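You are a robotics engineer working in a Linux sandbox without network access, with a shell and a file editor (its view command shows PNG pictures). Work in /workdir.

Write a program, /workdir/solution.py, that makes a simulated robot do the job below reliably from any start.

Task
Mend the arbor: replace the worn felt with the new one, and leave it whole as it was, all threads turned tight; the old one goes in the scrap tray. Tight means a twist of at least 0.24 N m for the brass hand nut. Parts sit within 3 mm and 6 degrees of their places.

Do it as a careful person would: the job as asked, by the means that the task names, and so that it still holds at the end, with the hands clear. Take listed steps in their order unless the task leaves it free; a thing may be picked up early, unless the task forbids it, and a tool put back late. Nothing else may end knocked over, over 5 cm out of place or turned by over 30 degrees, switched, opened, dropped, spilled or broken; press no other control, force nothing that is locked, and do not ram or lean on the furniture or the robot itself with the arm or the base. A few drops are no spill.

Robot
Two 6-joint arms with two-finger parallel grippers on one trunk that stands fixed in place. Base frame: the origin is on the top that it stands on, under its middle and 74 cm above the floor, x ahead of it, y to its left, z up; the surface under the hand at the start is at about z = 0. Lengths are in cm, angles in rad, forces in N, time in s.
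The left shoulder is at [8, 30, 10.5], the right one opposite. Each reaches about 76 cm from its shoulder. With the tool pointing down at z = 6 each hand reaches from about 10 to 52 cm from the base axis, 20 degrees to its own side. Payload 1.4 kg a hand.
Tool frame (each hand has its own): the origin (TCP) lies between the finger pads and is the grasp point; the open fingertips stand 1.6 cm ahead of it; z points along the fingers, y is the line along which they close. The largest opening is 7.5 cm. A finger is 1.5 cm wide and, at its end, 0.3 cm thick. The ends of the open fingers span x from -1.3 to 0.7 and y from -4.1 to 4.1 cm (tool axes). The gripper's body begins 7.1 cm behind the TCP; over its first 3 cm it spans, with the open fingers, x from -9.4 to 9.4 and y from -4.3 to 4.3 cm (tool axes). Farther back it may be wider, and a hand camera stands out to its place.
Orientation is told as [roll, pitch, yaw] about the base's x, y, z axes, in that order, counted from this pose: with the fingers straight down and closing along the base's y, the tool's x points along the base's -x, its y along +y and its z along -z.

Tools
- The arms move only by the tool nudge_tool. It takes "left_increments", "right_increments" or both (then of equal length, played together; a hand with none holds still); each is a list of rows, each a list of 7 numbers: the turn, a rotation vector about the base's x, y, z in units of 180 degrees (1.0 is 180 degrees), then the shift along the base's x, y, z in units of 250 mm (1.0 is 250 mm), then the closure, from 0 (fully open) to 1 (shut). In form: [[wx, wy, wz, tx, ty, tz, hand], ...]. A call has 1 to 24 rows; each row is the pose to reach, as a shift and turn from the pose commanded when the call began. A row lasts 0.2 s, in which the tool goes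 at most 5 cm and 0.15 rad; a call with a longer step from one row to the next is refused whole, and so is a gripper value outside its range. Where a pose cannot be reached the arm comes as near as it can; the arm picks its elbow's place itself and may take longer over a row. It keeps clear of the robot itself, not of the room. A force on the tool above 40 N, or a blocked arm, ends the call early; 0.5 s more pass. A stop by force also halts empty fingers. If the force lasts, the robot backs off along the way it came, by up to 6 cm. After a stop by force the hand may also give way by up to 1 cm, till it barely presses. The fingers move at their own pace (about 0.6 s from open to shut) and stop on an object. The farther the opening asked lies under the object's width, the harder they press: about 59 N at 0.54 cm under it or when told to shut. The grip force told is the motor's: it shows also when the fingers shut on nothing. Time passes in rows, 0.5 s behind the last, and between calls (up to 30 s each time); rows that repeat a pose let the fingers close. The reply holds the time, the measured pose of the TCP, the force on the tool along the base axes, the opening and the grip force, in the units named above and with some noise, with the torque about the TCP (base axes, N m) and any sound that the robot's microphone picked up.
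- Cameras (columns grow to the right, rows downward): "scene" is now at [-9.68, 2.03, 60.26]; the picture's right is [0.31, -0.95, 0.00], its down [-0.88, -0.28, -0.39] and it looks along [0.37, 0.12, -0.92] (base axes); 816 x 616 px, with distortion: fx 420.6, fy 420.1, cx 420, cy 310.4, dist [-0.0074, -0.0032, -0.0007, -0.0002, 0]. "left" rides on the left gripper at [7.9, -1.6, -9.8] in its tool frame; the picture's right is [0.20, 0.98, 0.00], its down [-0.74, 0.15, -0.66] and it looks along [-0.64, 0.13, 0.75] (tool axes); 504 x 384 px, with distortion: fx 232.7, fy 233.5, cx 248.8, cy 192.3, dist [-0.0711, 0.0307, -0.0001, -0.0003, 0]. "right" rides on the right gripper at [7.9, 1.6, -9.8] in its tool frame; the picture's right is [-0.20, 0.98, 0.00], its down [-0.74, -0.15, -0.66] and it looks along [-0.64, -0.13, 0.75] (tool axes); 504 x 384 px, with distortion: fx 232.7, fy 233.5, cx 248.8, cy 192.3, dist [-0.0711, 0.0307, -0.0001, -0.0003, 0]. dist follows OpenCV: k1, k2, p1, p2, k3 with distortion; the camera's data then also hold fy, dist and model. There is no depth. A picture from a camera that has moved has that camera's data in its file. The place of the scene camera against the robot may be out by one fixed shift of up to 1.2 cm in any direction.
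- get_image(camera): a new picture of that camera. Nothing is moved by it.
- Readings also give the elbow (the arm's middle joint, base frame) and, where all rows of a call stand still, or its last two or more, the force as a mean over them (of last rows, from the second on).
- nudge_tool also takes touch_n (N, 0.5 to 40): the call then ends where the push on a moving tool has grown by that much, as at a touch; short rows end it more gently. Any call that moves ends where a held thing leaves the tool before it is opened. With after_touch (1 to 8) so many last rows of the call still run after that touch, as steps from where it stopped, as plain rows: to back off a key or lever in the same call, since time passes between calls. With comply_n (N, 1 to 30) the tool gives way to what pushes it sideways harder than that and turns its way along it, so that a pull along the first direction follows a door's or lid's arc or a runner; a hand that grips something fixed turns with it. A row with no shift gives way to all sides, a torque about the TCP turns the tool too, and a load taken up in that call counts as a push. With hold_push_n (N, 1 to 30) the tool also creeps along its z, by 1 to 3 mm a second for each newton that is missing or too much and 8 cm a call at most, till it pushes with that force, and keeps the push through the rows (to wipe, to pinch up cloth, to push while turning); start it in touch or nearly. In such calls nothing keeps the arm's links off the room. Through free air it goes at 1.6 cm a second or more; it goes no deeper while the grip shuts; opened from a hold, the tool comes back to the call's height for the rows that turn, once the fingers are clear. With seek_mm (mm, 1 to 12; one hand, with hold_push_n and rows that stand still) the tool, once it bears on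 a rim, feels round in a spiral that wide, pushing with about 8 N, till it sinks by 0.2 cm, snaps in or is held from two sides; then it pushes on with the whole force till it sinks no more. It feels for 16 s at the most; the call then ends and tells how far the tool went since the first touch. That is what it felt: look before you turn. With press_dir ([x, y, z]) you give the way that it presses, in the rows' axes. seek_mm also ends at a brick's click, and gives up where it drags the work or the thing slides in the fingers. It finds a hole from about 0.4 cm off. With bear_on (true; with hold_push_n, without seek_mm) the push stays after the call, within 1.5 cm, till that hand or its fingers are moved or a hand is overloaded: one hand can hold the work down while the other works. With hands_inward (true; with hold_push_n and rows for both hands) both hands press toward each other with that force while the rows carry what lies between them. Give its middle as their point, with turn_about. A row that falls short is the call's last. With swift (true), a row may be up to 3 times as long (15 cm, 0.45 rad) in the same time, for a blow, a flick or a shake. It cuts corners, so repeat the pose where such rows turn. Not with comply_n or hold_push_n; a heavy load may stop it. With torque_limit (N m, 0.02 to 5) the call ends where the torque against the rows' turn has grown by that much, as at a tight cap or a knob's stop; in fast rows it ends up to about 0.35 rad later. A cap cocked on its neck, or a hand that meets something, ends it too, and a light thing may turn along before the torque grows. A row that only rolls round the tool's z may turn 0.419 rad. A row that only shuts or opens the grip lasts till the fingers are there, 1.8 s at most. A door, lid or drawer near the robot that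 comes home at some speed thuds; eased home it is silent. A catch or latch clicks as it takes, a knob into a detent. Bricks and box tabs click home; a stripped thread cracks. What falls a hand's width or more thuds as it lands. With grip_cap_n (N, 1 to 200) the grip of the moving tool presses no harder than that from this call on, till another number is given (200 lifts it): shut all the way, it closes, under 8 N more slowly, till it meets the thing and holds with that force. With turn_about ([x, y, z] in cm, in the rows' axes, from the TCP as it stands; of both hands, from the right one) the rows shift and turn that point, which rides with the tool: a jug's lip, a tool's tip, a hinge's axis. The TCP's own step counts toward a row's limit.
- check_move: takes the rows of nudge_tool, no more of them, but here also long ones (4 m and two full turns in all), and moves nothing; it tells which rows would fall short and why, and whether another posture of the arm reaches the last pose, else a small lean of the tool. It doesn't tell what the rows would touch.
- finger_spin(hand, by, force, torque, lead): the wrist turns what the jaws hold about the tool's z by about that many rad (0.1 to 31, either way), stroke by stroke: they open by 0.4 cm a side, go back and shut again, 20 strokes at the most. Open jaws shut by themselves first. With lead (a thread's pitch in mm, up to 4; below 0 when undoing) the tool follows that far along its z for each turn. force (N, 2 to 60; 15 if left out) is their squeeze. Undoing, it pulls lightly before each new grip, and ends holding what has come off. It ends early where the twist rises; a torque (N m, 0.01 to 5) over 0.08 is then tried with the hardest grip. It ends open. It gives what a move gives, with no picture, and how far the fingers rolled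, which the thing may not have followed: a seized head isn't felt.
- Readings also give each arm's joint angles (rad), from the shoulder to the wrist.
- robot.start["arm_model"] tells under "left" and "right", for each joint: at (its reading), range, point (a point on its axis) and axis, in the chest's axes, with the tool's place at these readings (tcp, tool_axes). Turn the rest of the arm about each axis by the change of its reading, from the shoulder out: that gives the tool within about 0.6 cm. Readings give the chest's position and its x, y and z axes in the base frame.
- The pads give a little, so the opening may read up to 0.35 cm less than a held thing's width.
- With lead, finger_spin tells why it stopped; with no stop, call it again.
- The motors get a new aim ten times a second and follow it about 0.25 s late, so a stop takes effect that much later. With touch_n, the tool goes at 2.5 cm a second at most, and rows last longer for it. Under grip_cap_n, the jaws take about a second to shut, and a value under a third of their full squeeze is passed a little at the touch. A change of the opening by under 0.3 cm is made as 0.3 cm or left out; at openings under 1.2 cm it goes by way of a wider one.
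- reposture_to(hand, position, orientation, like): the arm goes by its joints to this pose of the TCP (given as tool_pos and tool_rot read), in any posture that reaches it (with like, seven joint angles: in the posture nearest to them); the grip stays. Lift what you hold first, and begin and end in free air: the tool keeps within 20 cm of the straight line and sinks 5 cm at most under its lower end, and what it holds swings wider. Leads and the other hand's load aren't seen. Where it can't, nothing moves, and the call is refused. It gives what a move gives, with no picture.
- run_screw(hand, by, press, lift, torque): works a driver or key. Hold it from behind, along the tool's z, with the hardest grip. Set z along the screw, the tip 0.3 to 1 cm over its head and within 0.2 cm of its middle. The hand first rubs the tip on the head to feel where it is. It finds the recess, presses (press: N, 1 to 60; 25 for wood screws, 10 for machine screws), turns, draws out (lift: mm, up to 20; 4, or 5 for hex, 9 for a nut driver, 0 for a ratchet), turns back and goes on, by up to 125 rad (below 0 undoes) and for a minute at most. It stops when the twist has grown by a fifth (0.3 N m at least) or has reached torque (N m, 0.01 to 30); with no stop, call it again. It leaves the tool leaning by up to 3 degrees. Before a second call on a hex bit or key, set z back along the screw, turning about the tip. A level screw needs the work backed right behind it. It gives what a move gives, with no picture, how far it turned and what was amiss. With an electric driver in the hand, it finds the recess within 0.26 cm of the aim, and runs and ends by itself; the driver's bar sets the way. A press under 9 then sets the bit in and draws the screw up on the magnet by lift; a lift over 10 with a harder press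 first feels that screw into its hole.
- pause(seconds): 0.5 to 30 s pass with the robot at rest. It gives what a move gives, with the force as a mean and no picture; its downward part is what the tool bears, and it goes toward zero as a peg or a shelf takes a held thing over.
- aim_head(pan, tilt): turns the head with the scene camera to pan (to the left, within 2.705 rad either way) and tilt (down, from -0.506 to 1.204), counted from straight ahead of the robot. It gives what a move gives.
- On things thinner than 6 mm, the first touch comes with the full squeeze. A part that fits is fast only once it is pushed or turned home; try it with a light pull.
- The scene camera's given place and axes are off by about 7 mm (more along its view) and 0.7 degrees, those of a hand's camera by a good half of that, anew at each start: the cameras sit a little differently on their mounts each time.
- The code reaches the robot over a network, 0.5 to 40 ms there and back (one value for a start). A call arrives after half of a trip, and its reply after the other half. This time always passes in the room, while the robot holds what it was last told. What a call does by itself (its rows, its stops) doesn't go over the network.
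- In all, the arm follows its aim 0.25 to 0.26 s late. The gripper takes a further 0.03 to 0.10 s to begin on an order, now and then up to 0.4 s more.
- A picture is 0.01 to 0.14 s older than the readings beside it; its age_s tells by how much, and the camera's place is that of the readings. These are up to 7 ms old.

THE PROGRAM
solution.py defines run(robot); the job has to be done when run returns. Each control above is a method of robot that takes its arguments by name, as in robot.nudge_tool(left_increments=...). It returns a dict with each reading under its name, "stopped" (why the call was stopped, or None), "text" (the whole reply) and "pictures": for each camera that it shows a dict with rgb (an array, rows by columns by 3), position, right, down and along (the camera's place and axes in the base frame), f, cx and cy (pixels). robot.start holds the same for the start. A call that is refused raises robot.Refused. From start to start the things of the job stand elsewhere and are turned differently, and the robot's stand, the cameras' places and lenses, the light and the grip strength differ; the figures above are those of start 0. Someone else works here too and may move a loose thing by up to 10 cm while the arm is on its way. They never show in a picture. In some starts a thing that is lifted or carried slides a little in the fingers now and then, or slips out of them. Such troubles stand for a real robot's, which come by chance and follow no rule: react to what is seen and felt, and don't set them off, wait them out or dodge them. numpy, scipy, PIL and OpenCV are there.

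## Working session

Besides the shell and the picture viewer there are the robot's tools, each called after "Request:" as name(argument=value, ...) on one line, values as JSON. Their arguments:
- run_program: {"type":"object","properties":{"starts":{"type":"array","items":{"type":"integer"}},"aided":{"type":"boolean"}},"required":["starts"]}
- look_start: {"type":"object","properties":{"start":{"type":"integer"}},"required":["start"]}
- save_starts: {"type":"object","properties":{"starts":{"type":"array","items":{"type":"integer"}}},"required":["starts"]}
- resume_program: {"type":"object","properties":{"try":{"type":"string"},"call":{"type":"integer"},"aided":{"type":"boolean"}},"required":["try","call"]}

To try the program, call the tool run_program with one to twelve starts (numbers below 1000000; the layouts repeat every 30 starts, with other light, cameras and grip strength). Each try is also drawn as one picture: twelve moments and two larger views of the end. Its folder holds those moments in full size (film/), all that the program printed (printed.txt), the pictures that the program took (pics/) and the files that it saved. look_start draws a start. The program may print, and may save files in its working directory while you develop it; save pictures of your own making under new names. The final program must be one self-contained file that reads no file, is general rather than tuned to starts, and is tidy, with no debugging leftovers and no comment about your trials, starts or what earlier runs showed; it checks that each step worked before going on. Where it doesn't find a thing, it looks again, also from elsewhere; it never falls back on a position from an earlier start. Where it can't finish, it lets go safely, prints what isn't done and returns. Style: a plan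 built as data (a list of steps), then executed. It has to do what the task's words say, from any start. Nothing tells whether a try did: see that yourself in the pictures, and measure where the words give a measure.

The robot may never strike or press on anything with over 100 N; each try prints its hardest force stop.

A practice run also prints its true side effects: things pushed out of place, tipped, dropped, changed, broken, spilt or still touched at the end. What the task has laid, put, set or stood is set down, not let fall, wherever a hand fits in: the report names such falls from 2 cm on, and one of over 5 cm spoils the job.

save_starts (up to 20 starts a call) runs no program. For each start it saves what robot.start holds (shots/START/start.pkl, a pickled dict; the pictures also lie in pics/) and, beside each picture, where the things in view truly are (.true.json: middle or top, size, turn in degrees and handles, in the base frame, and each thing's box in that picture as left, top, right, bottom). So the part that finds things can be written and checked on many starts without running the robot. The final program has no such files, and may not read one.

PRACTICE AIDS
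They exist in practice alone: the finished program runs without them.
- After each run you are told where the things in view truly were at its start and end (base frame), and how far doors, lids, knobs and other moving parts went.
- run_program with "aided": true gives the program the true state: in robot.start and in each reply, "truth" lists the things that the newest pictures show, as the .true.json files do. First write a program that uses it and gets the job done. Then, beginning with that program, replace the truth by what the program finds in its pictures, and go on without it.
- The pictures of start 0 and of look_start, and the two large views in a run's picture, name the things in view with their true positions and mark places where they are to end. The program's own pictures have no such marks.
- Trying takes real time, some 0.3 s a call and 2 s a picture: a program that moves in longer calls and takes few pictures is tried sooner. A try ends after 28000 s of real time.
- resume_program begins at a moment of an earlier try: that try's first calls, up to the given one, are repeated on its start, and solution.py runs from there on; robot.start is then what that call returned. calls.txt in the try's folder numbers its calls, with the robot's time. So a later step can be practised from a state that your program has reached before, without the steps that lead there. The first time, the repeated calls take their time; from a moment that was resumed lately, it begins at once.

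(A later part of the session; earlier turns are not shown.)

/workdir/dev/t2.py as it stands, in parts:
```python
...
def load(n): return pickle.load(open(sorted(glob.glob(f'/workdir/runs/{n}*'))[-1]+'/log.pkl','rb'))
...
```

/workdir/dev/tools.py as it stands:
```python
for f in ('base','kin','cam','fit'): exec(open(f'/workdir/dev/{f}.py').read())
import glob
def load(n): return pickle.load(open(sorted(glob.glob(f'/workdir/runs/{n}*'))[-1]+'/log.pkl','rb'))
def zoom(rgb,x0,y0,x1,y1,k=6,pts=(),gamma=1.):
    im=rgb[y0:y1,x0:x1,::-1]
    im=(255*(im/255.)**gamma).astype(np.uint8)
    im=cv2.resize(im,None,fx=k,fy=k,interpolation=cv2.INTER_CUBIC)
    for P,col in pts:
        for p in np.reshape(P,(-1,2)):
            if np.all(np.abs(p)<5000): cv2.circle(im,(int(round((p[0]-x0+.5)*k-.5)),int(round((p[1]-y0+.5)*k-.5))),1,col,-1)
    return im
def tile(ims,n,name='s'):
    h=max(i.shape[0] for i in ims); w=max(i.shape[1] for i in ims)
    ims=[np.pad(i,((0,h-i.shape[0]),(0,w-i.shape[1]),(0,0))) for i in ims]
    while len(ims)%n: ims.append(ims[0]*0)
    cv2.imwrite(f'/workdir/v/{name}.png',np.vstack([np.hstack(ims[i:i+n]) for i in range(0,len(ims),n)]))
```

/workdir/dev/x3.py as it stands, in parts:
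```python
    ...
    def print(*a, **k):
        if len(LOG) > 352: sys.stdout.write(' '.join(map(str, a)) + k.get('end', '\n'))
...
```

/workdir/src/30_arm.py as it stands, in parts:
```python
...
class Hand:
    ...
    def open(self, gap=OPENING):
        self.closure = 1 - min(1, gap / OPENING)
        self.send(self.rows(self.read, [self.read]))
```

```bash
cd /workdir; cat src/25_find.py; grep -n "TROUBLE\|DROPPED" runs/044_start14/trace.txt | head -20 | cut -c1-200
```

```text
Looks = namedtuple('Looks', 'colour inside outside outline yaws step least')
Attitude = namedtuple('Attitude', 'tilts play least_agreement least_shown')
FLAT = Attitude([0.], spread(0.7, 0.01, height=0.3), 0.95, 0.45)
ON_EDGE = Attitude([np.pi / 2], spread(0.7, 0.02, 0.25, 0.3), 1.1, 0.7)
LEANING = Attitude([0.25, 0.6, 1.], spread(0.7, 0.15, height=0.3), 1.15, 0.7)
BENCH = (-4., 42.), (-24., 41.)


def arbor_looks(stack):
    x, y, z = PLATE
    return Looks(BLUE, rectangle(x - 0.6, y - 0.6, z, 6), rectangle(x + 1, y + 1, z / 2, 6), arbor_outline(stack),
                 np.radians(np.arange(-90, 90, 10)), 0.6, 0.55)


TRAY_LOOKS = Looks(ORANGE, rectangle(*(TRAY - [0.6, 0.6, 0]), 8, 0.5), rectangle(*(TRAY + [0.8, 0.8, 0]), 8), tray_outline,
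                   np.radians(np.arange(-90, 90, 10)), 0.6, 0.55)
LEAFLET_LOOKS = Looks(PAPER, leaflet_border(-1., 10), leaflet_border(1.2, 10), lambda eye: leaflet_border(),
                      np.radians(np.arange(-60, 61, 4)), 1., 0.4)


def peaks(places, scores):
    """The numbers of the few best places that lie well apart."""
    scores = scores.copy()
    for _ in range(5):
        if np.any(scores > 0.3):
            best = scores.argmax()
            yield best
            scores[np.linalg.norm(places - places[best], axis=1) < 2.5] = 0


def likely_places(view, looks, area):
    """Level poses in this area of the bench at which the picture has the thing's colour, the best first."""
    places, patches = grid(*area, looks.step), Patches(view, looks.colour)
    scores = np.zeros((len(looks.yaws), len(places)))
    for score, yaw in zip(scores, looks.yaws):
        for sign, points in ((1, looks.inside), (-1, looks.outside)):
            score += sign * patches.share(places[:, None] + upright([0, 0, 0], yaw)(points[:, :3]))
    for best in peaks(places, scores.max(0)):
        yield upright(places[best], looks.yaws[scores[:, best].argmax()]), scores[:, best].max()


def find(view, looks, area):
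    """The level pose of a thing in this area of the bench, or None."""
    best, best_score = None, 2 * looks.least
    for guess, score in likely_places(view, looks, area):
        start = view.slid(looks.outline, guess, 8)[0]
        fit = view.fit(looks.outline, guess, spread(2 * looks.step, 0.01, 0.15, 0.3), start, reaches=(5, 4, 3, 2, 2))
        if fit.support > looks.least and fit.count >= 40 and fit.support + score > best_score:
            best, best_score = levelled(fit.pose), fit.support + score
    return best


def blobs(view, part, area, taken):
    """Places at which the picture has a patch of about a part's size, however the part may lie."""
    places = grid(*area, 0.35, part.height / 2)
    for other, room in (([0, 0, 0], MAST[0][1] + 1), *((place, 2) for place in taken)):
        places = places[apart(places, other) > room]
    places = places[view.shows(view.pixel(places))]
    if not len(places):
        return places
    ray = unit(places - view.pose.p)
    across = unit(np.cross(ray, view.pose.R[:, 1]))
    facing = np.stack([across, np.cross(ray, across)], 1)
    core, body, beside = (view.share(places[:, None] + circle(0, 0, 0, share * part.radius, 12)[:, :2] @ facing)
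                          for share in (0.48, 0.8, 1.35))
    return places[list(peaks(places, (core + body) / 2 - beside))]


def brought_down(part, pose, eye):
    """The pose, moved along the line of sight until the part rests on the mat."""
    ray = eye - middle_of(part, pose)
    return pose.moved(-ray / ray[2] * rims_of(part, pose)[:, 2].min())


def lay_outline(view, patches, part, place, attitude):
    """Fits for a part that shows at this place and lies in this attitude, any way round and either way up.

    A tilted outline is first laid on the patch of the part's colour, which has fewer edges to mislead it.
    """
    outline, eye, flat = lying_outline(part), view.pose.p, attitude is FLAT
    reach = int(np.clip(0.4 * view.focal[0] * part.radius / np.linalg.norm(place - eye), 5, 14))
    yaws = np.linspace(0, 2 * np.pi, 1 if flat else 12, endpoint=False)
    axes = [rotation(yaw * UP) @ rotation(tilt * SIDEWAYS) for yaw in yaws for tilt in attitude.tilts]
    guesses = [brought_down(part, Pose(place + part.wall / 2 * R[:, 2], R), eye) for R in axes]
    starts = [brought_down(part, (view if flat else patches).slid(outline, guess, reach)[0], eye) for guess in guesses]
    for start in sorted(starts, key=lambda start: -patches.filling(rims_of(part, start)))[:6]:
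        middle = middle_of(part, start)
        rough = start if flat else patches.fit(outline, start, attitude.play, None, middle, (8, 6, 4)).pose
        fit = view.fit(outline, start, attitude.play, rough, middle, (4, 3, 2, 2))
        yield fit
        if part.boss:
            yield view.fit(outline, brought_down(part, turned_over(part, fit.pose), eye), attitude.play, None, middle, (4, 3, 2, 2))


def merit_of(fit, patches, part, attitude):
    """How well a fit agrees with the picture and with the mat under it; 0 if not well enough."""
    rims, facing = rims_of(part, fit.pose), unit(fit.pose.inverse(patches.pose.p))[2]
    face = fit.pose(circle(0, 0, 0 if facing > 0 else -part.wall, 0.75 * part.radius, 16)[:, :3])
    agreement, shown = fit.support + patches.filling(rims), patches.shows(patches.pixel(rims)).mean()
    if fit.support < 0.5 or agreement < attitude.least_agreement or shown < attitude.least_shown:
        return 0
    if not part.boss and (patches.share(face[None])[0] < 0.3 or abs(facing) < 0.3 and attitude is not FLAT):
        return 0  # only its face tells a plain disc from other things
    return agreement + 0.25 * min(0, rims[:, 2].min() + 0.25) + 0.05 * (part.boss > 0 > facing) - 0.05 * (attitude is not FLAT)


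def find_part(view, part, area, taken, props, attitudes=(FLAT, ON_EDGE, LEANING)):
    """The pose of a loose part in this area of the bench, or None. Props are the solids that it could lean on."""
    patches = Patches(view, part.colour)
    best, best_merit = None, 0
    for attitude, place in product(attitudes, blobs(patches, part, area, taken)):
        if attitude is not FLAT and best and best.support > 0.85:
            break
        if attitude is not LEANING or min(distance(solid, place) for solid in props) < part.radius + 1:
            for fit in lay_outline(view, patches, part, place, attitude):
                merit = merit_of(fit, patches, part, attitude)
                if merit > best_merit:
                    best, best_merit = fit, merit
    if not best:
        return None
    pose = brought_down(part, best.pose, view.pose.p) if rims_of(part, best.pose)[:, 2].min() < 0 else best.pose
    return pose if part.boss or pose.R[2, 2] > 0 else turned_over(part, pose)


def apart(a, b):
    return np.linalg.norm((np.asarray(a) - b)[..., :2], axis=-1)


def around(place, reach):
    return tuple((middle - reach, middle + reach) for middle in place[:2])
154:   #89 t183 n2 d [0.   0.   1.24] w0.00 -> [18.76  7.34 17.35] yaw0.498 F [-0.9, 0.2, -0.9] Mz 0.01 gap 4.7 DROPPED: the held thing left the tool
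155:   TROUBLE in lift_off the part slipped out of the fingers []
182:   TROUBLE in turn_nut the part slipped out of the fingers []
202:   TROUBLE in turn_nut the part slipped out of the fingers []
222:   TROUBLE in turn_nut the part slipped out of the fingers []
243:   TROUBLE in turn_nut the part slipped out of the fingers []
274:   #149 t267 n12 d [-2.89 12.67 -9.26] w-0.52 -> [18.26 16.43 13.01] yaw0.341 F [0.6, -1.1, 0.4] Mz 0.03 gap 4.7 DROPPED: the held thing left the tool
275:   TROUBLE in come_above the part slipped out of the fingers []
331:   TROUBLE in lift_off the part slipped out of the fingers []
430:  TROUBLE in pick_up the part slipped out of the fingers [(0.99, 117), (0.15, 91), (0.1, 92)]
```

```bash
cd /workdir; sed -n 148,204p runs/044_start14/trace.txt | cut -c1-230; echo ...; sed -n 244,440p runs/044_start14/trace.txt | grep -v "pic left$\|sight\| arbor \[" | cut -c1-210
```

```text
 turn_nut 3.20
   #87 t180 n23 d [-0.34  0.1   0.54] w-3.08 -> [18.86  7.31 15.54] yaw0.499 F [2.5, -3.3, 3.0] Mz -0.05 gap 3.51
 nut_comes_off
   #88 t181 n3 d [ 0.  -0.   0.6] w0.00 -> [18.7   7.47 15.99] yaw0.497 F [-0.7, 0.2, -2.9] Mz 0.01 gap 3.51
 nut_comes_off = True
 lift_off
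   #89 t183 n2 d [0.   0.   1.24] w0.00 -> [18.76  7.34 17.35] yaw0.498 F [-0.9, 0.2, -0.9] Mz 0.01 gap 4.7 DROPPED: the held thing left the tool
   TROUBLE in lift_off the part slipped out of the fingers []
recover .
   #90 t184 n1 d [0. 0. 0.] w0.00 -> [18.75  7.35 17.46] yaw0.498 F [0.1, -0.1, -1.2] Mz 0.01 gap 5.0
  #91 t185 n1 d [0. 0. 0.] w0.00 -> [18.77  7.32 17.46] yaw0.504 F [-0.4, -0.1, 0.5] Mz -0.01 gap 7.51
on_spindle brass hand nut
 travel (18.98,6.96,17.10,0)
   #92 t188 n12 d [ 0.33 -0.06 -0.19] w-1.59 -> [19.05  7.39 17.42] yaw-1.089 F [-1.2, 3.2, -3.3] Mz 0.02 gap 7.51
   #93 pic left [('brass', [19.0, 7.0, 14.0], 0)]
   arbor [-0.01  0.03  0.02] tilt[ 0.2 -0.1] [(0.92, 145)] tool [18.99  7.02 17.24]
  gauge 14.97 (0.97, 64) of 6
on_spindle = True
unscrew
 regrip_nut -1.60
   #94 t189 n1 d [0. 0. 0.] w0.00 -> [19.05  7.38 17.42] yaw-1.087 F [-0.4, 1.1, -1.0] Mz 0.03 gap 7.51
  travel (18.98,6.96,17.10,-1.60)
    #95 t192 n12 d [-0.13 -0.37 -0.34] w-1.60 -> [18.96  6.88 16.93] yaw-2.694 F [3.3, -5.5, 3.0] Mz 0.0 gap 7.51
    #96 pic left
    arbor [-0.04  0.    0.01] tilt[0. 0.] [(0.91, 144)] tool [18.9   6.66 16.96]
   gauge 15.00 (1.0, 64) of 3
   #97 t193 n2 d [ 0.18  0.38 -1.81] w0.00 -> [19.13  7.24 15.22] yaw-2.695 F [1.7, -4.7, 2.9] Mz 0.06 gap 7.51
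    #98 pic left
    arbor [ 0.09  0.06 -0.01] tilt[-0.  -0.1] [(0.94, 145)] tool [19.08  7.   15.22]
   gauge 15.03 (0.89, 64) of 3
   #99 t194 n1 d [ 0.11  0.08 -0.05] w0.01 -> [19.25  7.27 15.17] yaw-2.688 F [-0.6, 0.1, 0.9] Mz 0.02 gap 7.51
    #100 t195 n1 d [0. 0. 0.] w0.00 -> [19.2   7.33 15.07] yaw-2.690 F [-0.9, -0.4, 0.0] Mz -0.03 gap 3.51
 turn_nut 3.20
   #101 t198 n23 d [-0.35  0.08  0.54] w-3.08 -> [19.25  4.57 15.34] yaw-1.524 F [-0.7, 0.3, -1.4] Mz 0.0 gap 0.0 stopped in row 9 (left hand): the held thing left the tool; the commanded pose is now the measured one
   TROUBLE in turn_nut the part slipped out of the fingers []
recover .
   #102 t199 n1 d [0. 0. 0.] w0.00 -> [19.22  5.08 15.34] yaw-1.524 F [-0.3, 0.3, 1.2] Mz 0.01 gap 4.96
  #103 t200 n1 d [0. 0. 0.] w0.00 -> [19.26  5.11 15.31] yaw-1.526 F [-0.9, 0.2, -0.7] Mz 0.01 gap 7.51
  #104 t201 n2 d [ 0.   -0.    1.91] w0.00 -> [19.29  5.14 17.18] yaw-1.527 F [-2.3, 5.1, -5.0] Mz 0.0 gap 7.51
unscrew
 regrip_nut -1.60
   #105 t202 n1 d [0. 0. 0.] w0.00 -> [19.3   5.12 17.18] yaw-1.527 F [-0.8, 1.5, -1.5] Mz -0.01 gap 7.51
  travel (18.98,6.96,17.10,-1.60)
    #106 t206 n17 d [-0.38  1.9  -0.1 ] w-1.16 -> [18.93  7.03 17.02] yaw-2.689 F [-1.2, 1.8, -3.1] Mz 0.07 gap 7.51
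    #107 pic left
    arbor [ 0.09  0.11 -0.01] tilt[ 0.  -0.1] [(0.91, 143)] tool [18.92  6.81 17.07]
   gauge 15.00 (0.94, 64) of 3
   #108 t207 n2 d [ 0.29  0.31 -1.93] w0.00 -> [19.22  7.37 15.16] yaw-2.686 F [0.4, -1.5, 1.9] Mz 0.04 gap 7.51
    #109 pic left
    arbor [ 0.07  0.03 -0.01] tilt[-0. -0.] [(0.94, 145)] tool [19.19  7.13 15.21]
   gauge 15.02 (0.91, 64) of 3
    #110 t208 n1 d [0. 0. 0.] w0.00 -> [19.2   7.34 15.16] yaw-2.689 F [1.2, -1.9, 0.8] Mz 0.04 gap 3.51
 turn_nut 3.20
   #111 t211 n23 d [-0.35  0.07  0.54] w-3.08 -> [19.39  4.97 15.37] yaw-1.492 F [-0.6, -1.5, 0.7] Mz -0.03 gap 0.0 stopped in row 9 (left hand): the held thing left the tool; the commanded pose is now the measured one
   TROUBLE in turn_nut the part slipped out of the fingers []
recover .
   #112 t212 n1 d [0. 0. 0.] w0.00 -> [19.34  5.43 15.28] yaw-1.489 F [0.3, -1.1, 0.0] Mz 0.0 gap 4.92
...
recover .
   #133 t241 n1 d [0. 0. 0.] w0.00 -> [21.26  7.41 15.34] yaw0.133 F [0.7, 0.0, -0.3] Mz 0.01 gap 4.88
  #134 t242 n1 d [0. 0. 0.] w0.00 -> [21.26  7.44 15.31] yaw0.132 F [1.2, -0.2, 0.5] Mz 0.02 gap 7.51
  #135 t243 n3 d [-0.   0.   2.1] w0.00 -> [21.18  7.59 17.46] yaw0.133 F [-1.0, 1.0, -0.8] Mz -0.01 gap 7.51
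unscrew
 regrip_nut -1.60
   #136 t244 n1 d [0. 0. 0.] w0.00 -> [21.18  7.59 17.46] yaw0.133 F [-0.1, 0.9, -1.3] Mz 0.01 gap 7.51
  travel (18.98,6.96,17.10,-1.60)
    #137 t250 n24 d [-4.07 -4.68 -1.03] w-2.37 -> [17.14  2.86 16.38] yaw-2.231 F [-2.2, 4.9, -3.2] Mz 0.02 gap 7.51
    #138 t252 n9 d [1.83 4.13 0.65] w-0.45 -> [18.82  6.83 17.04] yaw-2.695 F [0.3, -1.1, 0.2] Mz 0.01 gap 7.51
   gauge 15.00 (1.0, 64) of 3
   #140 t253 n3 d [ 0.42  0.51 -1.94] w0.01 -> [19.32  7.45 15.19] yaw-2.684 F [1.3, -4.8, 1.8] Mz 0.02 gap 7.51
   gauge 15.06 (0.84, 64) of 3
   #142 t254 n1 d [-0.13 -0.15 -0.09] w-0.00 -> [19.24  7.34 15.13] yaw-2.684 F [0.6, 0.5, 0.0] Mz 0.02 gap 7.51
    #143 t255 n1 d [0. 0. 0.] w0.00 -> [19.16  7.32 15.11] yaw-2.686 F [-0.5, 0.1, 0.0] Mz 0.02 gap 3.48
 turn_nut 3.20
   #144 t260 n23 d [-0.38  0.05  0.53] w-3.08 -> [18.79  7.25 15.44] yaw0.508 F [3.2, -4.0, 2.4] Mz -0.06 gap 3.51
 nut_comes_off
   #145 t261 n3 d [-0.   0.   0.6] w0.00 -> [18.71  7.35 15.89] yaw0.508 F [0.0, 1.3, -2.3] Mz 0.0 gap 3.48
 nut_comes_off = True
 lift_off
   #146 t262 n2 d [-0.    0.    1.33] w-0.00 -> [18.77  7.37 17.22] yaw0.506 F [-1.7, 2.1, -3.7] Mz -0.03 gap 3.48
    #147 pic left [('brass', [19.1, 7.1, 15.8], 0)]
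   grasp [-0.24  0.01  0.18] tilt[-0.1  0. ] [(0.83, 77), (0.82, 77)]
come_over array 0.00 array
 come_above array . array
   #149 t267 n12 d [-2.89 12.67 -9.26] w-0.52 -> [18.26 16.43 13.01] yaw0.341 F [0.6, -1.1, 0.4] Mz 0.03 gap 4.7 DROPPED: the held thing left the tool
   TROUBLE in come_above the part slipped out of the fingers []
recover .
   #150 t268 n1 d [0. 0. 0.] w0.00 -> [18.23 16.4  13.01] yaw0.341 F [-0.7, -0.2, -0.1] Mz 0.02 gap 5.0
  #151 t268 n1 d [0. 0. 0.] w0.00 -> [18.24 16.4  13.01] yaw0.341 F [0.2, 0.0, -0.3] Mz -0.03 gap 7.47
 #152 pic left [('brass', [21.8, 20.7, 1.0], 0)]
 find brass hand nut [21.66 20.7   1.21] axis[0. 0. 1.] [(0.87, 106), (0.85, 119), (0.85, 114)] 78
pick_up brass hand nut
  #153 t270 n1 d [0. 0. 0.] w0.00 -> [18.24 16.4  13.01] yaw0.341 F [0.2, 0.3, -0.3] Mz 0.02 gap 5.4
 come_to_pick brass hand nut
  come_above array . array
    #155 t277 n24 d [ 3.38  4.24 -3.82] w-2.83 -> [21.62 20.66  9.14] yaw-2.491 F [1.6, -0.7, 3.8] Mz -0.04 gap 5.4
    #156 t277 n1 d [ 0.   -0.   -1.62] w-0.00 -> [21.63 20.68  7.62] yaw-2.491 F [-0.6, -0.9, 1.3] Mz 0.03 gap 5.4
  come_above = .
 come_to_pick = ([21.78 20.8   2.05 -1.93  0.  ],1.45)
   find brass hand nut [21.83 20.71  1.21] axis[-0. -0.  1.] [(0.91, 120), (0.58, 163)] 2
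   #158 t281 n14 d [ 0.24  0.14 -3.58] w0.00 -> [21.88 20.85  3.94] yaw-2.492 F [0.3, -2.0, 0.6] Mz 0.05 gap 5.4
   find brass hand nut [21.79 20.67  1.21] axis[ 0. -0.  1.] [(0.94, 116), (0.62, 160)] 2
  #160 t282 n4 d [-0.05 -0.08 -1.87] w0.00 -> [21.82 20.75  2.13] yaw-2.494 F [0.3, 0.4, 0.1] Mz 0.02 gap 5.4
  find brass hand nut [21.76 20.57  1.21] axis[ 0. -0.  1.] [(0.96, 116), (0.44, 160)] 2
  #162 t283 n1 d [-0.03 -0.08 -0.06] w0.00 -> [21.84 20.62  2.06] yaw-2.486 F [0.4, -0.6, 1.1] Mz -0.06 gap 5.4
   #163 t285 n1 d [0. 0. 0.] w0.00 -> [21.81 20.68  2.  ] yaw-2.489 F [0.2, 0.5, 0.2] Mz 0.02 gap 3.48
  #164 t286 n6 d [-0.01  0.01  5.62] w-0.00 -> [21.64 20.8   7.29] yaw-2.492 F [0.4, 0.5, -2.8] Mz 0.03 gap 3.48
   #165 pic left [('brass', [21.6, 20.8, 6.2], 1)]
  grasp [-0.31  0.01  0.26] tilt[0.2 0. ] [(0.82, 77), (0.87, 77)]
come_over array 0.00 array
 come_above array . array
   #167 t293 n22 d [-5.77 -0.58  0.67] w2.47 -> [16.01 20.06  8.27] yaw-0.019 F [0.0, -0.3, 0.8] Mz -0.07 gap 3.44
 come_above = .
come_over = [16. 20.  0.]
  #168 pic left [('brass', [16.4, 20.0, 6.9], 0)]
 grasp [-0.27  0.01  0.26] tilt[0.2 0. ] [(0.91, 76), (0.91, 76)]
set_down [16. 20.  0.]
  #169 t294 n4 d [-0.47 -0.07 -4.65] w0.00 -> [15.64 20.12  3.61] yaw-0.016 F [-0.8, -0.2, 1.6] Mz 0.06 gap 3.44
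  #170 t296 n4 d [-0.08 -0.09 -1.14] w-0.00 -> [15.52 20.02  2.45] yaw-0.019 F [-0.4, 0.9, 0.0] Mz 0.01 gap 3.44
   #171 t296 n1 d [0. 0. 0.] w0.00 -> [15.5  19.96  2.5 ] yaw-0.019 F [-0.1, -1.0, 0.2] Mz 0.01 gap 4.92
  #172 t298 n4 d [-0.01  0.01  5.79] w0.00 -> [15.45 20.06  8.2 ] yaw-0.021 F [-1.3, 0.1, -2.2] Mz 0.04 gap 4.92
  #173 pic left [('brass', [16.0, 19.9, 1.0], 0)]
  find brass hand nut [15.86 19.99  1.21] axis[-0. -0.  1.] [(0.79, 120), (0.58, 164), (0.4, 131)] 20
take_off steel flange
  #174 t299 n1 d [0. 0. 0.] w0.00 -> [15.44 20.05  8.21] yaw-0.021 F [-1.1, 0.2, -1.4] Mz 0.01 gap 7.51
 travel (18.98,6.96,16.80,0)
   #175 t302 n13 d [  3.66 -12.79   8.79] w-1.07 -> [19.    7.24 17.11] yaw-1.086 F [-2.1, 5.3, -3.8] Mz -0.04 gap 7.51
   #177 t306 n15 d [-0.01  0.24 -4.15] w-0.01 -> [19.1   7.44 12.79] yaw-1.096 F [0.1, -0.2, -0.8] Mz -0.03 gap 7.51
   #179 t309 n11 d [-0.1  0.   0.2] w0.01 -> [19.04  7.37 13.09] yaw-1.089 F [0.9, -0.6, -0.8] Mz -0.02 gap 7.51
   #181 t310 n1 d [0. 0. 0.] w0.00 -> [19.    7.36 13.09] yaw-1.089 F [-0.1, 0.1, 0.7] Mz 0.0 gap 4.11
 lift_off
   #182 t312 n5 d [-0.01  0.01  3.92] w0.00 -> [19.07  7.42 16.93] yaw-1.091 F [-0.2, -0.6, 0.2] Mz 0.02 gap 0.0 stopped in row 5 (left hand): the held thing left the tool; the commanded pose is now the measure
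   TROUBLE in lift_off the part slipped out of the fingers []
recover .
   #183 t314 n1 d [0. 0. 0.] w0.00 -> [19.04  7.41 16.93] yaw-1.089 F [0.1, -0.6, 0.9] Mz -0.01 gap 5.55
  #184 t314 n1 d [0. 0. 0.] w0.00 -> [19.05  7.41 16.93] yaw-1.089 F [-0.4, -0.5, 0.4] Mz 0.01 gap 7.47
  #185 t315 n1 d [-0.    0.    0.38] w0.00 -> [19.    7.47 17.11] yaw-1.091 F [-1.3, 2.9, -3.9] Mz 0.0 gap 7.47
on_spindle steel flange
 travel (18.98,6.96,17.10,0)
   #186 t316 n1 d [ 0.1  -0.21  0.19] w0.00 -> [19.1   7.31 17.4 ] yaw-1.087 F [-1.1, 2.7, -0.5] Mz 0.0 gap 7.47
  gauge 12.02 (0.95, 64) of 10
on_spindle = True
take_off steel flange
  #188 t317 n1 d [0. 0. 0.] w0.00 -> [19.09  7.31 17.4 ] yaw-1.087 F [-0.8, 0.4, -1.1] Mz -0.02 gap 7.47
 travel (18.98,6.96,16.80,0)
   #189 t318 n1 d [ 0.02 -0.05 -0.39] w-0.00 -> [19.13  7.22 17.19] yaw-1.093 F [-2.0, 3.8, -2.2] Mz -0.03 gap 7.47
   #191 t322 n15 d [-0.09  0.26 -4.23] w0.00 -> [19.05  7.36 12.88] yaw-1.092 F [1.1, 0.2, 1.1] Mz 0.0 gap 7.47
   #193 t324 n11 d [-0.04  0.06  0.15] w0.00 -> [18.95  7.44 12.97] yaw-1.091 F [-1.9, 3.3, -2.5] Mz -0.09 gap 7.47
   #195 t326 n1 d [0. 0. 0.] w0.00 -> [19.01  7.54 12.99] yaw-1.091 F [-1.3, 0.2, -0.4] Mz -0.01 gap 4.11
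 lift_off
   #196 t328 n6 d [-0.01  0.01  4.02] w0.00 -> [19.06  7.42 16.8 ] yaw-1.089 F [-0.7, 2.0, -2.8] Mz 0.02 gap 4.11
    #197 pic left [('steel', [19.1, 6.8, 15.3], 1)]
   grasp [-0.33  0.01  0.8 ] tilt[ 0.5 -0. ] [(0.92, 87), (0.93, 87)]
come_over array 0.00 array
 come_above array . array
   #199 t334 n19 d [ 0.93 22.52 -8.85] w1.86 -> [19.99 30.1   8.22] yaw0.764 F [0.1, -0.3, 0.3] Mz 0.04 gap 4.11
 come_above = .
come_over = [20. 30.  0.]
  #200 pic left [('steel', [20.1, 30.5, 6.8], 1)]
 grasp [-0.33  0.02  0.8 ] tilt[ 0.5 -0. ] [(0.94, 87), (0.94, 86)]
set_down [20. 30.  0.]
  #201 t335 n4 d [-0.05 -0.52 -4.85] w0.00 -> [19.84 29.65  3.34] yaw0.764 F [1.0, 0.0, 0.1] Mz 0.01 gap 4.11
  #202 t336 n4 d [-0.   -0.03 -1.12] w0.00 -> [19.85 29.57  2.21] yaw0.772 F [0.6, 0.3, -0.1] Mz -0.02 gap 4.11
   #203 t337 n1 d [0. 0. 0.] w0.00 -> [19.88 29.55  2.22] yaw0.769 F [1.2, -0.2, 0.7] Mz 0.0 gap 5.59
  #204 t338 n4 d [-0.02 -0.    6.01] w0.00 -> [19.78 29.48  8.06] yaw0.770 F [0.7, 0.4, -2.7] Mz -0.03 gap 5.59
  #205 pic left [('steel', [20.1, 29.8, 0.6], 0)]
  find steel flange [19.78 29.76  0.59] axis[ 0. -0.  1.] [(0.94, 84)] 1
take_off worn felt
  #206 t339 n1 d [0. 0. 0.] w0.00 -> [19.86 29.44  8.17] yaw0.772 F [-1.0, 0.3, -0.5] Mz -0.02 gap 7.51
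 travel (18.98,6.96,16.80,0)
   #207 t344 n18 d [ -0.75 -22.18   8.84] w-1.86 -> [19.02  7.54 17.05] yaw-1.091 F [-1.7, 4.5, -4.2] Mz 0.04 gap 7.51
   #209 t348 n17 d [-0.04 -0.1  -6.13] w-0.00 -> [19.06  7.15 10.9 ] yaw-1.098 F [0.0, -0.5, 0.8] Mz 0.01 gap 7.51
   #211 t351 n11 d [-0.02  0.26  0.07] w0.01 -> [19.09  7.4  10.98] yaw-1.085 F [-0.1, -0.3, -0.8] Mz 0.04 gap 7.51
   #213 t352 n1 d [0. 0. 0.] w0.00 -> [18.95  7.35 10.98] yaw-1.089 F [-2.1, 3.0, -0.6] Mz -0.06 gap 5.4
 lift_off
   #214 t355 n8 d [-0.01  0.02  6.03] w0.00 -> [18.99  7.51 16.76] yaw-1.089 F [-1.9, 2.1, -2.5] Mz 0.0 gap 5.7
    #215 pic left [('worn ', [19.0, 7.0, 15.4], 1)]
   grasp [-0.1   0.01 -0.2 ] tilt[ 0.5 -0. ] [(0.85, 87), (0.86, 87)]
come_over ([15.08 -9.91  0.  ]) 0.40
 come_above array . array
   #217 t358 n12 d [ -3.5  -16.9   -9.23] w-0.29 -> [15.61 -9.34  7.84] yaw-1.377 F [-3.5, 11.9, -4.4] Mz -0.01 gap 5.7
 come_above = .
come_over = [15.08 -9.91  0.4 ]
  #218 pic left [('worn ', [15.5, -9.9, 6.2], 1)]
 grasp [-0.09  0.   -0.22] tilt[ 0.5 -0. ] [(0.9, 87), (0.91, 88)]
set_down [ 14.66 -10.47   0.4 ]
  #219 t359 n3 d [-0.52 -0.46 -4.14] w-0.00 -> [15.14 -9.98  3.86] yaw-1.379 F [1.7, -7.6, 1.3] Mz 0.02 gap 5.7
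  #220 t361 n5 d [-0.    0.03 -1.26] w0.00 -> [15.09 -9.93  3.31] yaw-1.379 F [3.0, -5.6, 6.6] Mz -0.02 gap 5.7
   #221 t362 n1 d [0. 0. 0.] w0.00 -> [15.08 -9.81  2.87] yaw-1.379 F [-0.7, 1.2, 0.6] Mz -0.04 gap 7.1
  #222 t363 n4 d [-0.    0.02  5.02] w0.00 -> [15.16 -9.85  7.6 ] yaw-1.379 F [-0.6, 6.0, -2.1] Mz -0.04 gap 7.1
  #223 pic left [('worn ', [15.1, -10.3, 1.7], 0)]
  find worn felt [ 14.71 -10.5    2.25] axis[-0.  0.  1.] [(0.93, 116)] 1
pick_up new felt
  #224 t364 n1 d [0. 0. 0.] w0.00 -> [15.15 -9.87  7.6 ] yaw-1.372 F [1.1, 2.1, 0.4] Mz 0.0 gap 7.51
 come_to_pick new felt
  come_above array . array
    #226 t369 n15 d [-6.   25.09  0.34] w0.59 -> [ 8.95 15.14  7.97] yaw-0.780 F [-0.6, -0.7, 1.3] Mz 0.01 gap 7.51
  come_above = .
 come_to_pick = ([ 9.3  14.99  2.31  0.61  0.  ],1.80)
   find brass hand nut [16.09 19.95  1.21] axis[-0. -0.  1.] [(0.87, 114), (0.57, 159)] 2
   find new felt [ 9.62 14.99  1.29] axis[-0.  0.  1.] [(0.99, 117), (0.14, 118)] 2
   #228 t372 n13 d [ 0.37  0.22 -2.92] w0.00 -> [ 9.43 15.49  4.8 ] yaw-0.782 F [0.3, -0.6, 0.7] Mz 0.02 gap 7.51
   find brass hand nut [16.01 19.94  1.21] axis[ 0. -0.  1.] [(0.92, 86), (0.61, 122)] 2
   find new felt [ 9.54 15.    1.29] axis[-0.  0.  1.] [(0.99, 116)] 1
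   #230 t375 n11 d [-0.16 -0.14  0.22] w0.00 -> [ 9.22 15.24  5.1 ] yaw-0.778 F [0.1, -0.7, 0.5] Mz 0.0 gap 7.51
   find brass hand nut [16.05 19.94  1.21] axis[ 0. -0.  1.] [(0.89, 92), (0.6, 139)] 2
   find new felt [ 9.58 14.99  1.29] axis[-0.  0.  1.] [(0.97, 117), (0.12, 110)] 2
  #232 t377 n4 d [ 0.06  0.09 -2.37] w0.00 -> [ 9.26 15.37  2.86] yaw-0.778 F [-0.1, 0.2, 1.4] Mz 0.0 gap 7.51
  find brass hand nut [16.02 19.91  1.21] axis[0. 0. 1.] [(0.93, 80), (0.66, 99)] 2
  find new felt [ 9.54 14.96  1.29] axis[-0.  0.  1.] [(0.99, 117), (0.15, 91), (0.1, 92)] 3
  #234 t378 n1 d [-0.03 -0.04 -0.15] w-0.00 -> [ 9.2  15.4   2.65] yaw-0.780 F [-0.7, 2.6, 1.1] Mz -0.04 gap 7.51
   #235 t380 n1 d [0. 0. 0.] w0.00 -> [ 9.24 15.44  2.57] yaw-0.778 F [0.0, -0.1, 0.3] Mz 0.04 gap 5.37
  #236 t382 n6 d [-0.01  0.02  5.4 ] w0.00 -> [ 9.28 15.41  7.85] yaw-0.773 F [-1.0, -1.0, -2.1] Mz 0.01 gap 4.51 stopped in row 6 (left hand): the held thing left the tool; the commanded pose is now the measur
  TROUBLE in pick_up the part slipped out of the fingers [(0.99, 117), (0.15, 91), (0.1, 92)]
recover .
   #237 t383 n1 d [0. 0. 0.] w0.00 -> [ 9.27 15.4   7.84] yaw-0.775 F [-0.1, -0.1, -0.2] Mz 0.01 gap 7.14
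  #238 t384 n1 d [0. 0. 0.] w0.00 -> [ 9.26 15.4   7.84] yaw-0.775 F [-0.7, -0.2, 0.2] Mz 0.0 gap 7.51
 #239 pic left [('new f', [9.9, 15.5, 1.3], 0)]
 find new felt [10.04 15.57  1.29] axis[-0.  0.  1.] [(0.97, 117), (0.13, 119)] 2
pick_up new felt
  #240 t384 n1 d [0. 0. 0.] w0.00 -> [ 9.26 15.4   7.84] yaw-0.775 F [-0.6, 0.0, 0.5] Mz 0.03 gap 7.51
 come_to_pick new felt
  come_above array . array
    #242 t386 n2 d [0.55 0.5  0.07] w-0.15 -> [ 9.79 15.82  7.94] yaw-0.923 F [1.7, -1.2, -0.1] Mz 0.02 gap 7.51
```

```bash
cd /workdir; cat > /tmp/l.py <<'EOF'
import pickle,sys
L=pickle.load(open(f'/workdir/runs/{sys.argv[1]}/log.pkl','rb')); last=None
for i,(n,kw,r) in enumerate(L):
    for t in r.get('truth',[]):
        if 'leaf' in t['name'] or 'instr' in t['name']:
            if t['centre']!=last: print(i,t['name'],t['centre'],t.get('yaw'),t.get('tilt')); last=t['centre']
EOF
python3 /tmp/l.py 044_start14; cat runs/044_start14/printed.txt | cut -c1-300
```

```text
0 leaflet [37.5, 4.6, 13.3] -78.0 0
0 leaflet [41.9, 68.0, 13.3] -90.0 0
1 leaflet [37.5, 4.6, 13.3] -78.0 0
1 leaflet [41.9, 68.0, 13.3] -90.0 0
2 leaflet [37.5, 4.6, 13.3] -78.0 0
2 leaflet [41.9, 68.0, 13.3] -90.0 0
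3 leaflet [37.5, 4.6, 13.3] -78.0 0
149 leaflet [38.5, 4.8, 13.3] -80.0 0
199 leaflet [41.9, 68.0, 13.3] -90.0 0
200 leaflet [38.5, 4.8, 13.3] -80.0 0
200 leaflet [41.9, 68.0, 13.3] -90.0 0
201 leaflet [38.5, 4.8, 13.3] -80.0 0
201 leaflet [41.9, 68.0, 13.3] -90.0 0
202 leaflet [38.5, 4.8, 13.3] -80.0 0
202 leaflet [41.9, 68.0, 13.3] -90.0 0
203 leaflet [38.5, 4.8, 13.3] -80.0 0
203 leaflet [41.9, 68.0, 13.3] -90.0 0
204 leaflet [38.5, 4.8, 13.3] -80.0 0
204 leaflet [41.9, 68.0, 13.3] -90.0 0
205 leaflet [38.5, 4.8, 13.3] -80.0 0
205 leaflet [41.9, 68.0, 13.3] -90.0 0
206 leaflet [38.5, 4.8, 13.3] -80.0 0
206 leaflet [41.9, 68.0, 13.3] -90.0 0
207 leaflet [38.5, 4.8, 13.3] -80.0 0
269 leaflet [41.9, 68.0, 13.3] -90.0 0
270 leaflet [38.5, 4.8, 13.3] -80.0 0
270 leaflet [41.9, 68.0, 13.3] -90.0 0
271 leaflet [38.5, 4.8, 13.3] -80.0 0
271 leaflet [41.9, 68.0, 13.3] -90.0 0
272 leaflet [38.5, 4.8, 13.3] -80.0 0
272 leaflet [41.9, 68.0, 13.3] -90.0 0
273 leaflet [38.5, 4.8, 13.3] -80.0 0
273 leaflet [41.9, 68.0, 13.3] -90.0 0
274 leaflet [38.5, 4.8, 13.3] -80.0 0
274 leaflet [41.9, 68.0, 13.3] -90.0 0
275 leaflet [38.5, 4.8, 13.3] -80.0 0
275 leaflet [41.9, 68.0, 13.3] -90.0 0
276 leaflet [38.5, 4.8, 13.3] -80.0 0
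276 leaflet [41.9, 68.0, 13.3] -90.0 0
277 leaflet [38.5, 4.8, 13.3] -80.0 0
277 leaflet [41.9, 68.0, 13.3] -90.0 0
278 leaflet [38.5, 4.8, 13.3] -80.0 0
278 leaflet [41.9, 68.0, 13.3] -90.0 0
279 leaflet [38.5, 4.8, 13.3] -80.0 0
unscrew the nut and lay it aside: the part slipped out of the fingers
unscrew the nut and lay it aside: the part slipped out of the fingers
unscrew the nut and lay it aside: the part slipped out of the fingers
unscrew the nut and lay it aside: the part slipped out of the fingers
unscrew the nut and lay it aside: the part slipped out of the fingers
unscrew the nut and lay it aside: the part slipped out of the fingers
take off the flange and lay it aside: the part slipped out of the fingers
put the new felt on the spindle: the part slipped out of the fingers
The arbor is mended.
calls 494 real 769 cpu 36 troubles ['TROUBLE in lift_off the part slipped out of the fingers []', 'TROUBLE in turn_nut the part slipped out of the fingers []', 'TROUBLE in turn_nut the part slipped out of the fingers []', 'TROUBLE in turn_nut the part slipped out of the fingers []', 'TROUBLE in turn
```

```bash
cd /workdir; cat > /tmp/l.py <<'EOF'
import pickle,sys
L=pickle.load(open(f'/workdir/runs/{sys.argv[1]}/log.pkl','rb'))
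print([(i,t['centre'][0]) for i,(n,kw,r) in enumerate(L[:153]) for t in r.get('truth',[]) if 'leaf' in t['name'] and t['centre'][1]<50][-12:])
print([t['centre'] for t in L[149][2]['truth'] if 'brass' in t['name']], L[149][2]['text'][-300:])
EOF
python3 /tmp/l.py 044_start14
```

```text
[(141, 37.5), (142, 37.5), (143, 37.5), (144, 37.5), (145, 37.5), (146, 37.5), (147, 37.5), (148, 37.5), (149, 38.5), (150, 38.5), (151, 38.5), (152, 38.5)]
[[21.8, 20.7, 1.0]] 7.51
right_gripper_force: 0.1
right_joint angles: [0.007, 0.452, 0.0, 1.288, 1.421, 1.566, 0.007]
right_elbow: [19.49, -29.9, 34.3]
chest position: [-0.0, -0.02, 10.5]
chest axes: [[1.0, 0.0, 0.0], [0.0, 1.0, 0.0], [0.0, 0.0, 1.0]]
head pan, tilt: [0.274, 1.201]
DROPPED: the held thing left the tool
```

```bash
cd /workdir; cat /tmp/b2.py; echo ------; cat /tmp/b3.py; echo -----; cat dev/vset.py | head -40; nproc
```

```text
exec(open('/workdir/dev/vset.py').read())
import collections,time
S=collections.Counter(); k=0; T=[]
for run_,d,v,lying in cases(sys.argv[1]):
    k+=1; odd=any(5<t.get('tilt',0) and t['name'] in PARTS and t['name']!=d['held'] for t in d['truth'].values())
    if d['cam']=='left' and k%int(sys.argv[2]) and not odd: continue
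    for part in PARTS.values():
        t0=time.time(); f=find_part(v,part,BENCH,[],props(d)); T.append(time.time()-t0); top=lying.get(part); t=d['truth'].get(part.name)
        A=Pose(*d['arbor']); to_mine=upright(A.p,(heading(A.R[:,0])+np.pi/2)%np.pi-np.pi/2)@upright([-19,-7,0])
        c=to_mine(t['centre']) if t and t['centre'][2]<5 and part.name!=d['held'] else None
        vis=c is not None and v.shows(v.pixel(upright(c)(circle(0,0,0,part.radius+.3,16)[:,:3]))).mean()>.9
        tilt=f and np.degrees(np.arccos(np.clip(f.R[2,2],-1,1)))
        if f is None:
            if vis: print('miss',run_,d['n'],d['cam'],part.name,c,t['tilt']); S['miss']+=1
            else: S['none']+=1
        elif c is not None and apart(middle_of(part,f),c)<1.5:
            tt=t['tilt'] if part.boss else min(t['tilt'],180-t['tilt'])
            if abs(tt-tilt)>6: print('TILT',run_,d['n'],d['cam'],part.name,round(tilt),t['tilt']); S['tilt']+=1
            else: S['hit']+=1; S['odd']+=t['tilt']>5
        elif part.name in d['loose'] and apart(f.p,d['loose'][part.name])<1.5: S['hit?']+=1
        else: print('FALSE',run_,d['n'],d['cam'],part.name,f.p,round(tilt),c,d['held']); S['false']+=1
print(S,np.percentile(T,[50,90,100]))
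------
exec(open('/workdir/dev/vset.py').read())
import collections,time
S=collections.Counter(); T=[]; k=0
for pat in sys.argv[1:]:
  for run_,d,v,lying in cases(pat):
    for part in PARTS.values():
        t=d['truth'].get(part.name)
        if not t or t['centre'][2]>5 or part.name==d['held']: continue
        if t['tilt']<5 and part is not NUT: continue
        A=Pose(*d['arbor']); c=(upright(A.p,(heading(A.R[:,0])+np.pi/2)%np.pi-np.pi/2)@upright([-19,-7,0]))(t['centre'])
        vis=v.shows(v.pixel(upright(c)(circle(0,0,0,part.radius+.3,16)[:,:3]))).mean()
        if vis<.5: continue
        t0=time.time(); f=find_part(v,part,around(c,2.5),[],props(d)); T.append(time.time()-t0)
        tt=t['tilt'] if part.boss else min(t['tilt'],180-t['tilt']); cls='%s%d'%(part.name[:2],round(tt/30)*30)
        if f is None: r='miss' if vis>.9 else 'hid'
        else:
            tilt=np.degrees(np.arccos(np.clip(f.R[2,2],-1,1))); r='ok' if abs(tilt-tt)<12 and apart(middle_of(part,f),c)<1.5 else 'WRONG'
        S[cls,r]+=1
        if r in('miss','WRONG') or (60<tt<120 and f and '-v' in sys.argv): print(r,run_,d['n'],d['cam'],part.name,t['tilt'],'vis%.1f'%vis,f and (middle_of(part,f)-c,f.R[:,2]))
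print(sorted(S.items()),np.percentile(T,[50,90,100]))
-----
import glob,pickle,sys,numpy as np
for f in sorted(glob.glob('/workdir/src/*.py')): exec(compile(open(f).read(),f,'exec'))
np.set_printoptions(precision=2,suppress=True,linewidth=200)
PARTS={p.name:p for p in (NUT,FLANGE,WORN_FELT,NEW_FELT)}
def cases(pattern='*'):
    for f in sorted(glob.glob(f'/tmp/views/{pattern}.pkl')):
        for d in pickle.load(open(f,'rb')):
            v=View(d['picture'],Pose(*d['pose']),d['mat']); v.open=np.unpackbits(d['open'])[:v.open.size].reshape(v.open.shape)
            T=Pose(*d['arbor'])
            yaw=(heading(T.R[:,0])+np.pi/2)%np.pi-np.pi/2
            to_mine=upright(T.p,yaw)@upright([-19,-7,0])
            lying={}
            for name,part in PARTS.items():
                t=d['truth'].get(name)
                if t and t['centre'][2]<part.height/2+.6 and name!=d['held']: lying[part]=to_mine(np.array(t['centre'])+[0,0,part.height/2])
            yield f.split('/')[-1][:-4],d,v,lying
_s=open('/workdir/dev/tools.py').read(); exec(_s[_s.index('def zoom'):])
def props(d):
    A=Pose(*d['arbor']); return [box(A,[0,0,.77],[4.5,5.5,.77]),box(upright([15,-10,0]),[0,0,1.5],[6.5,6.5,1.5])]
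2
```

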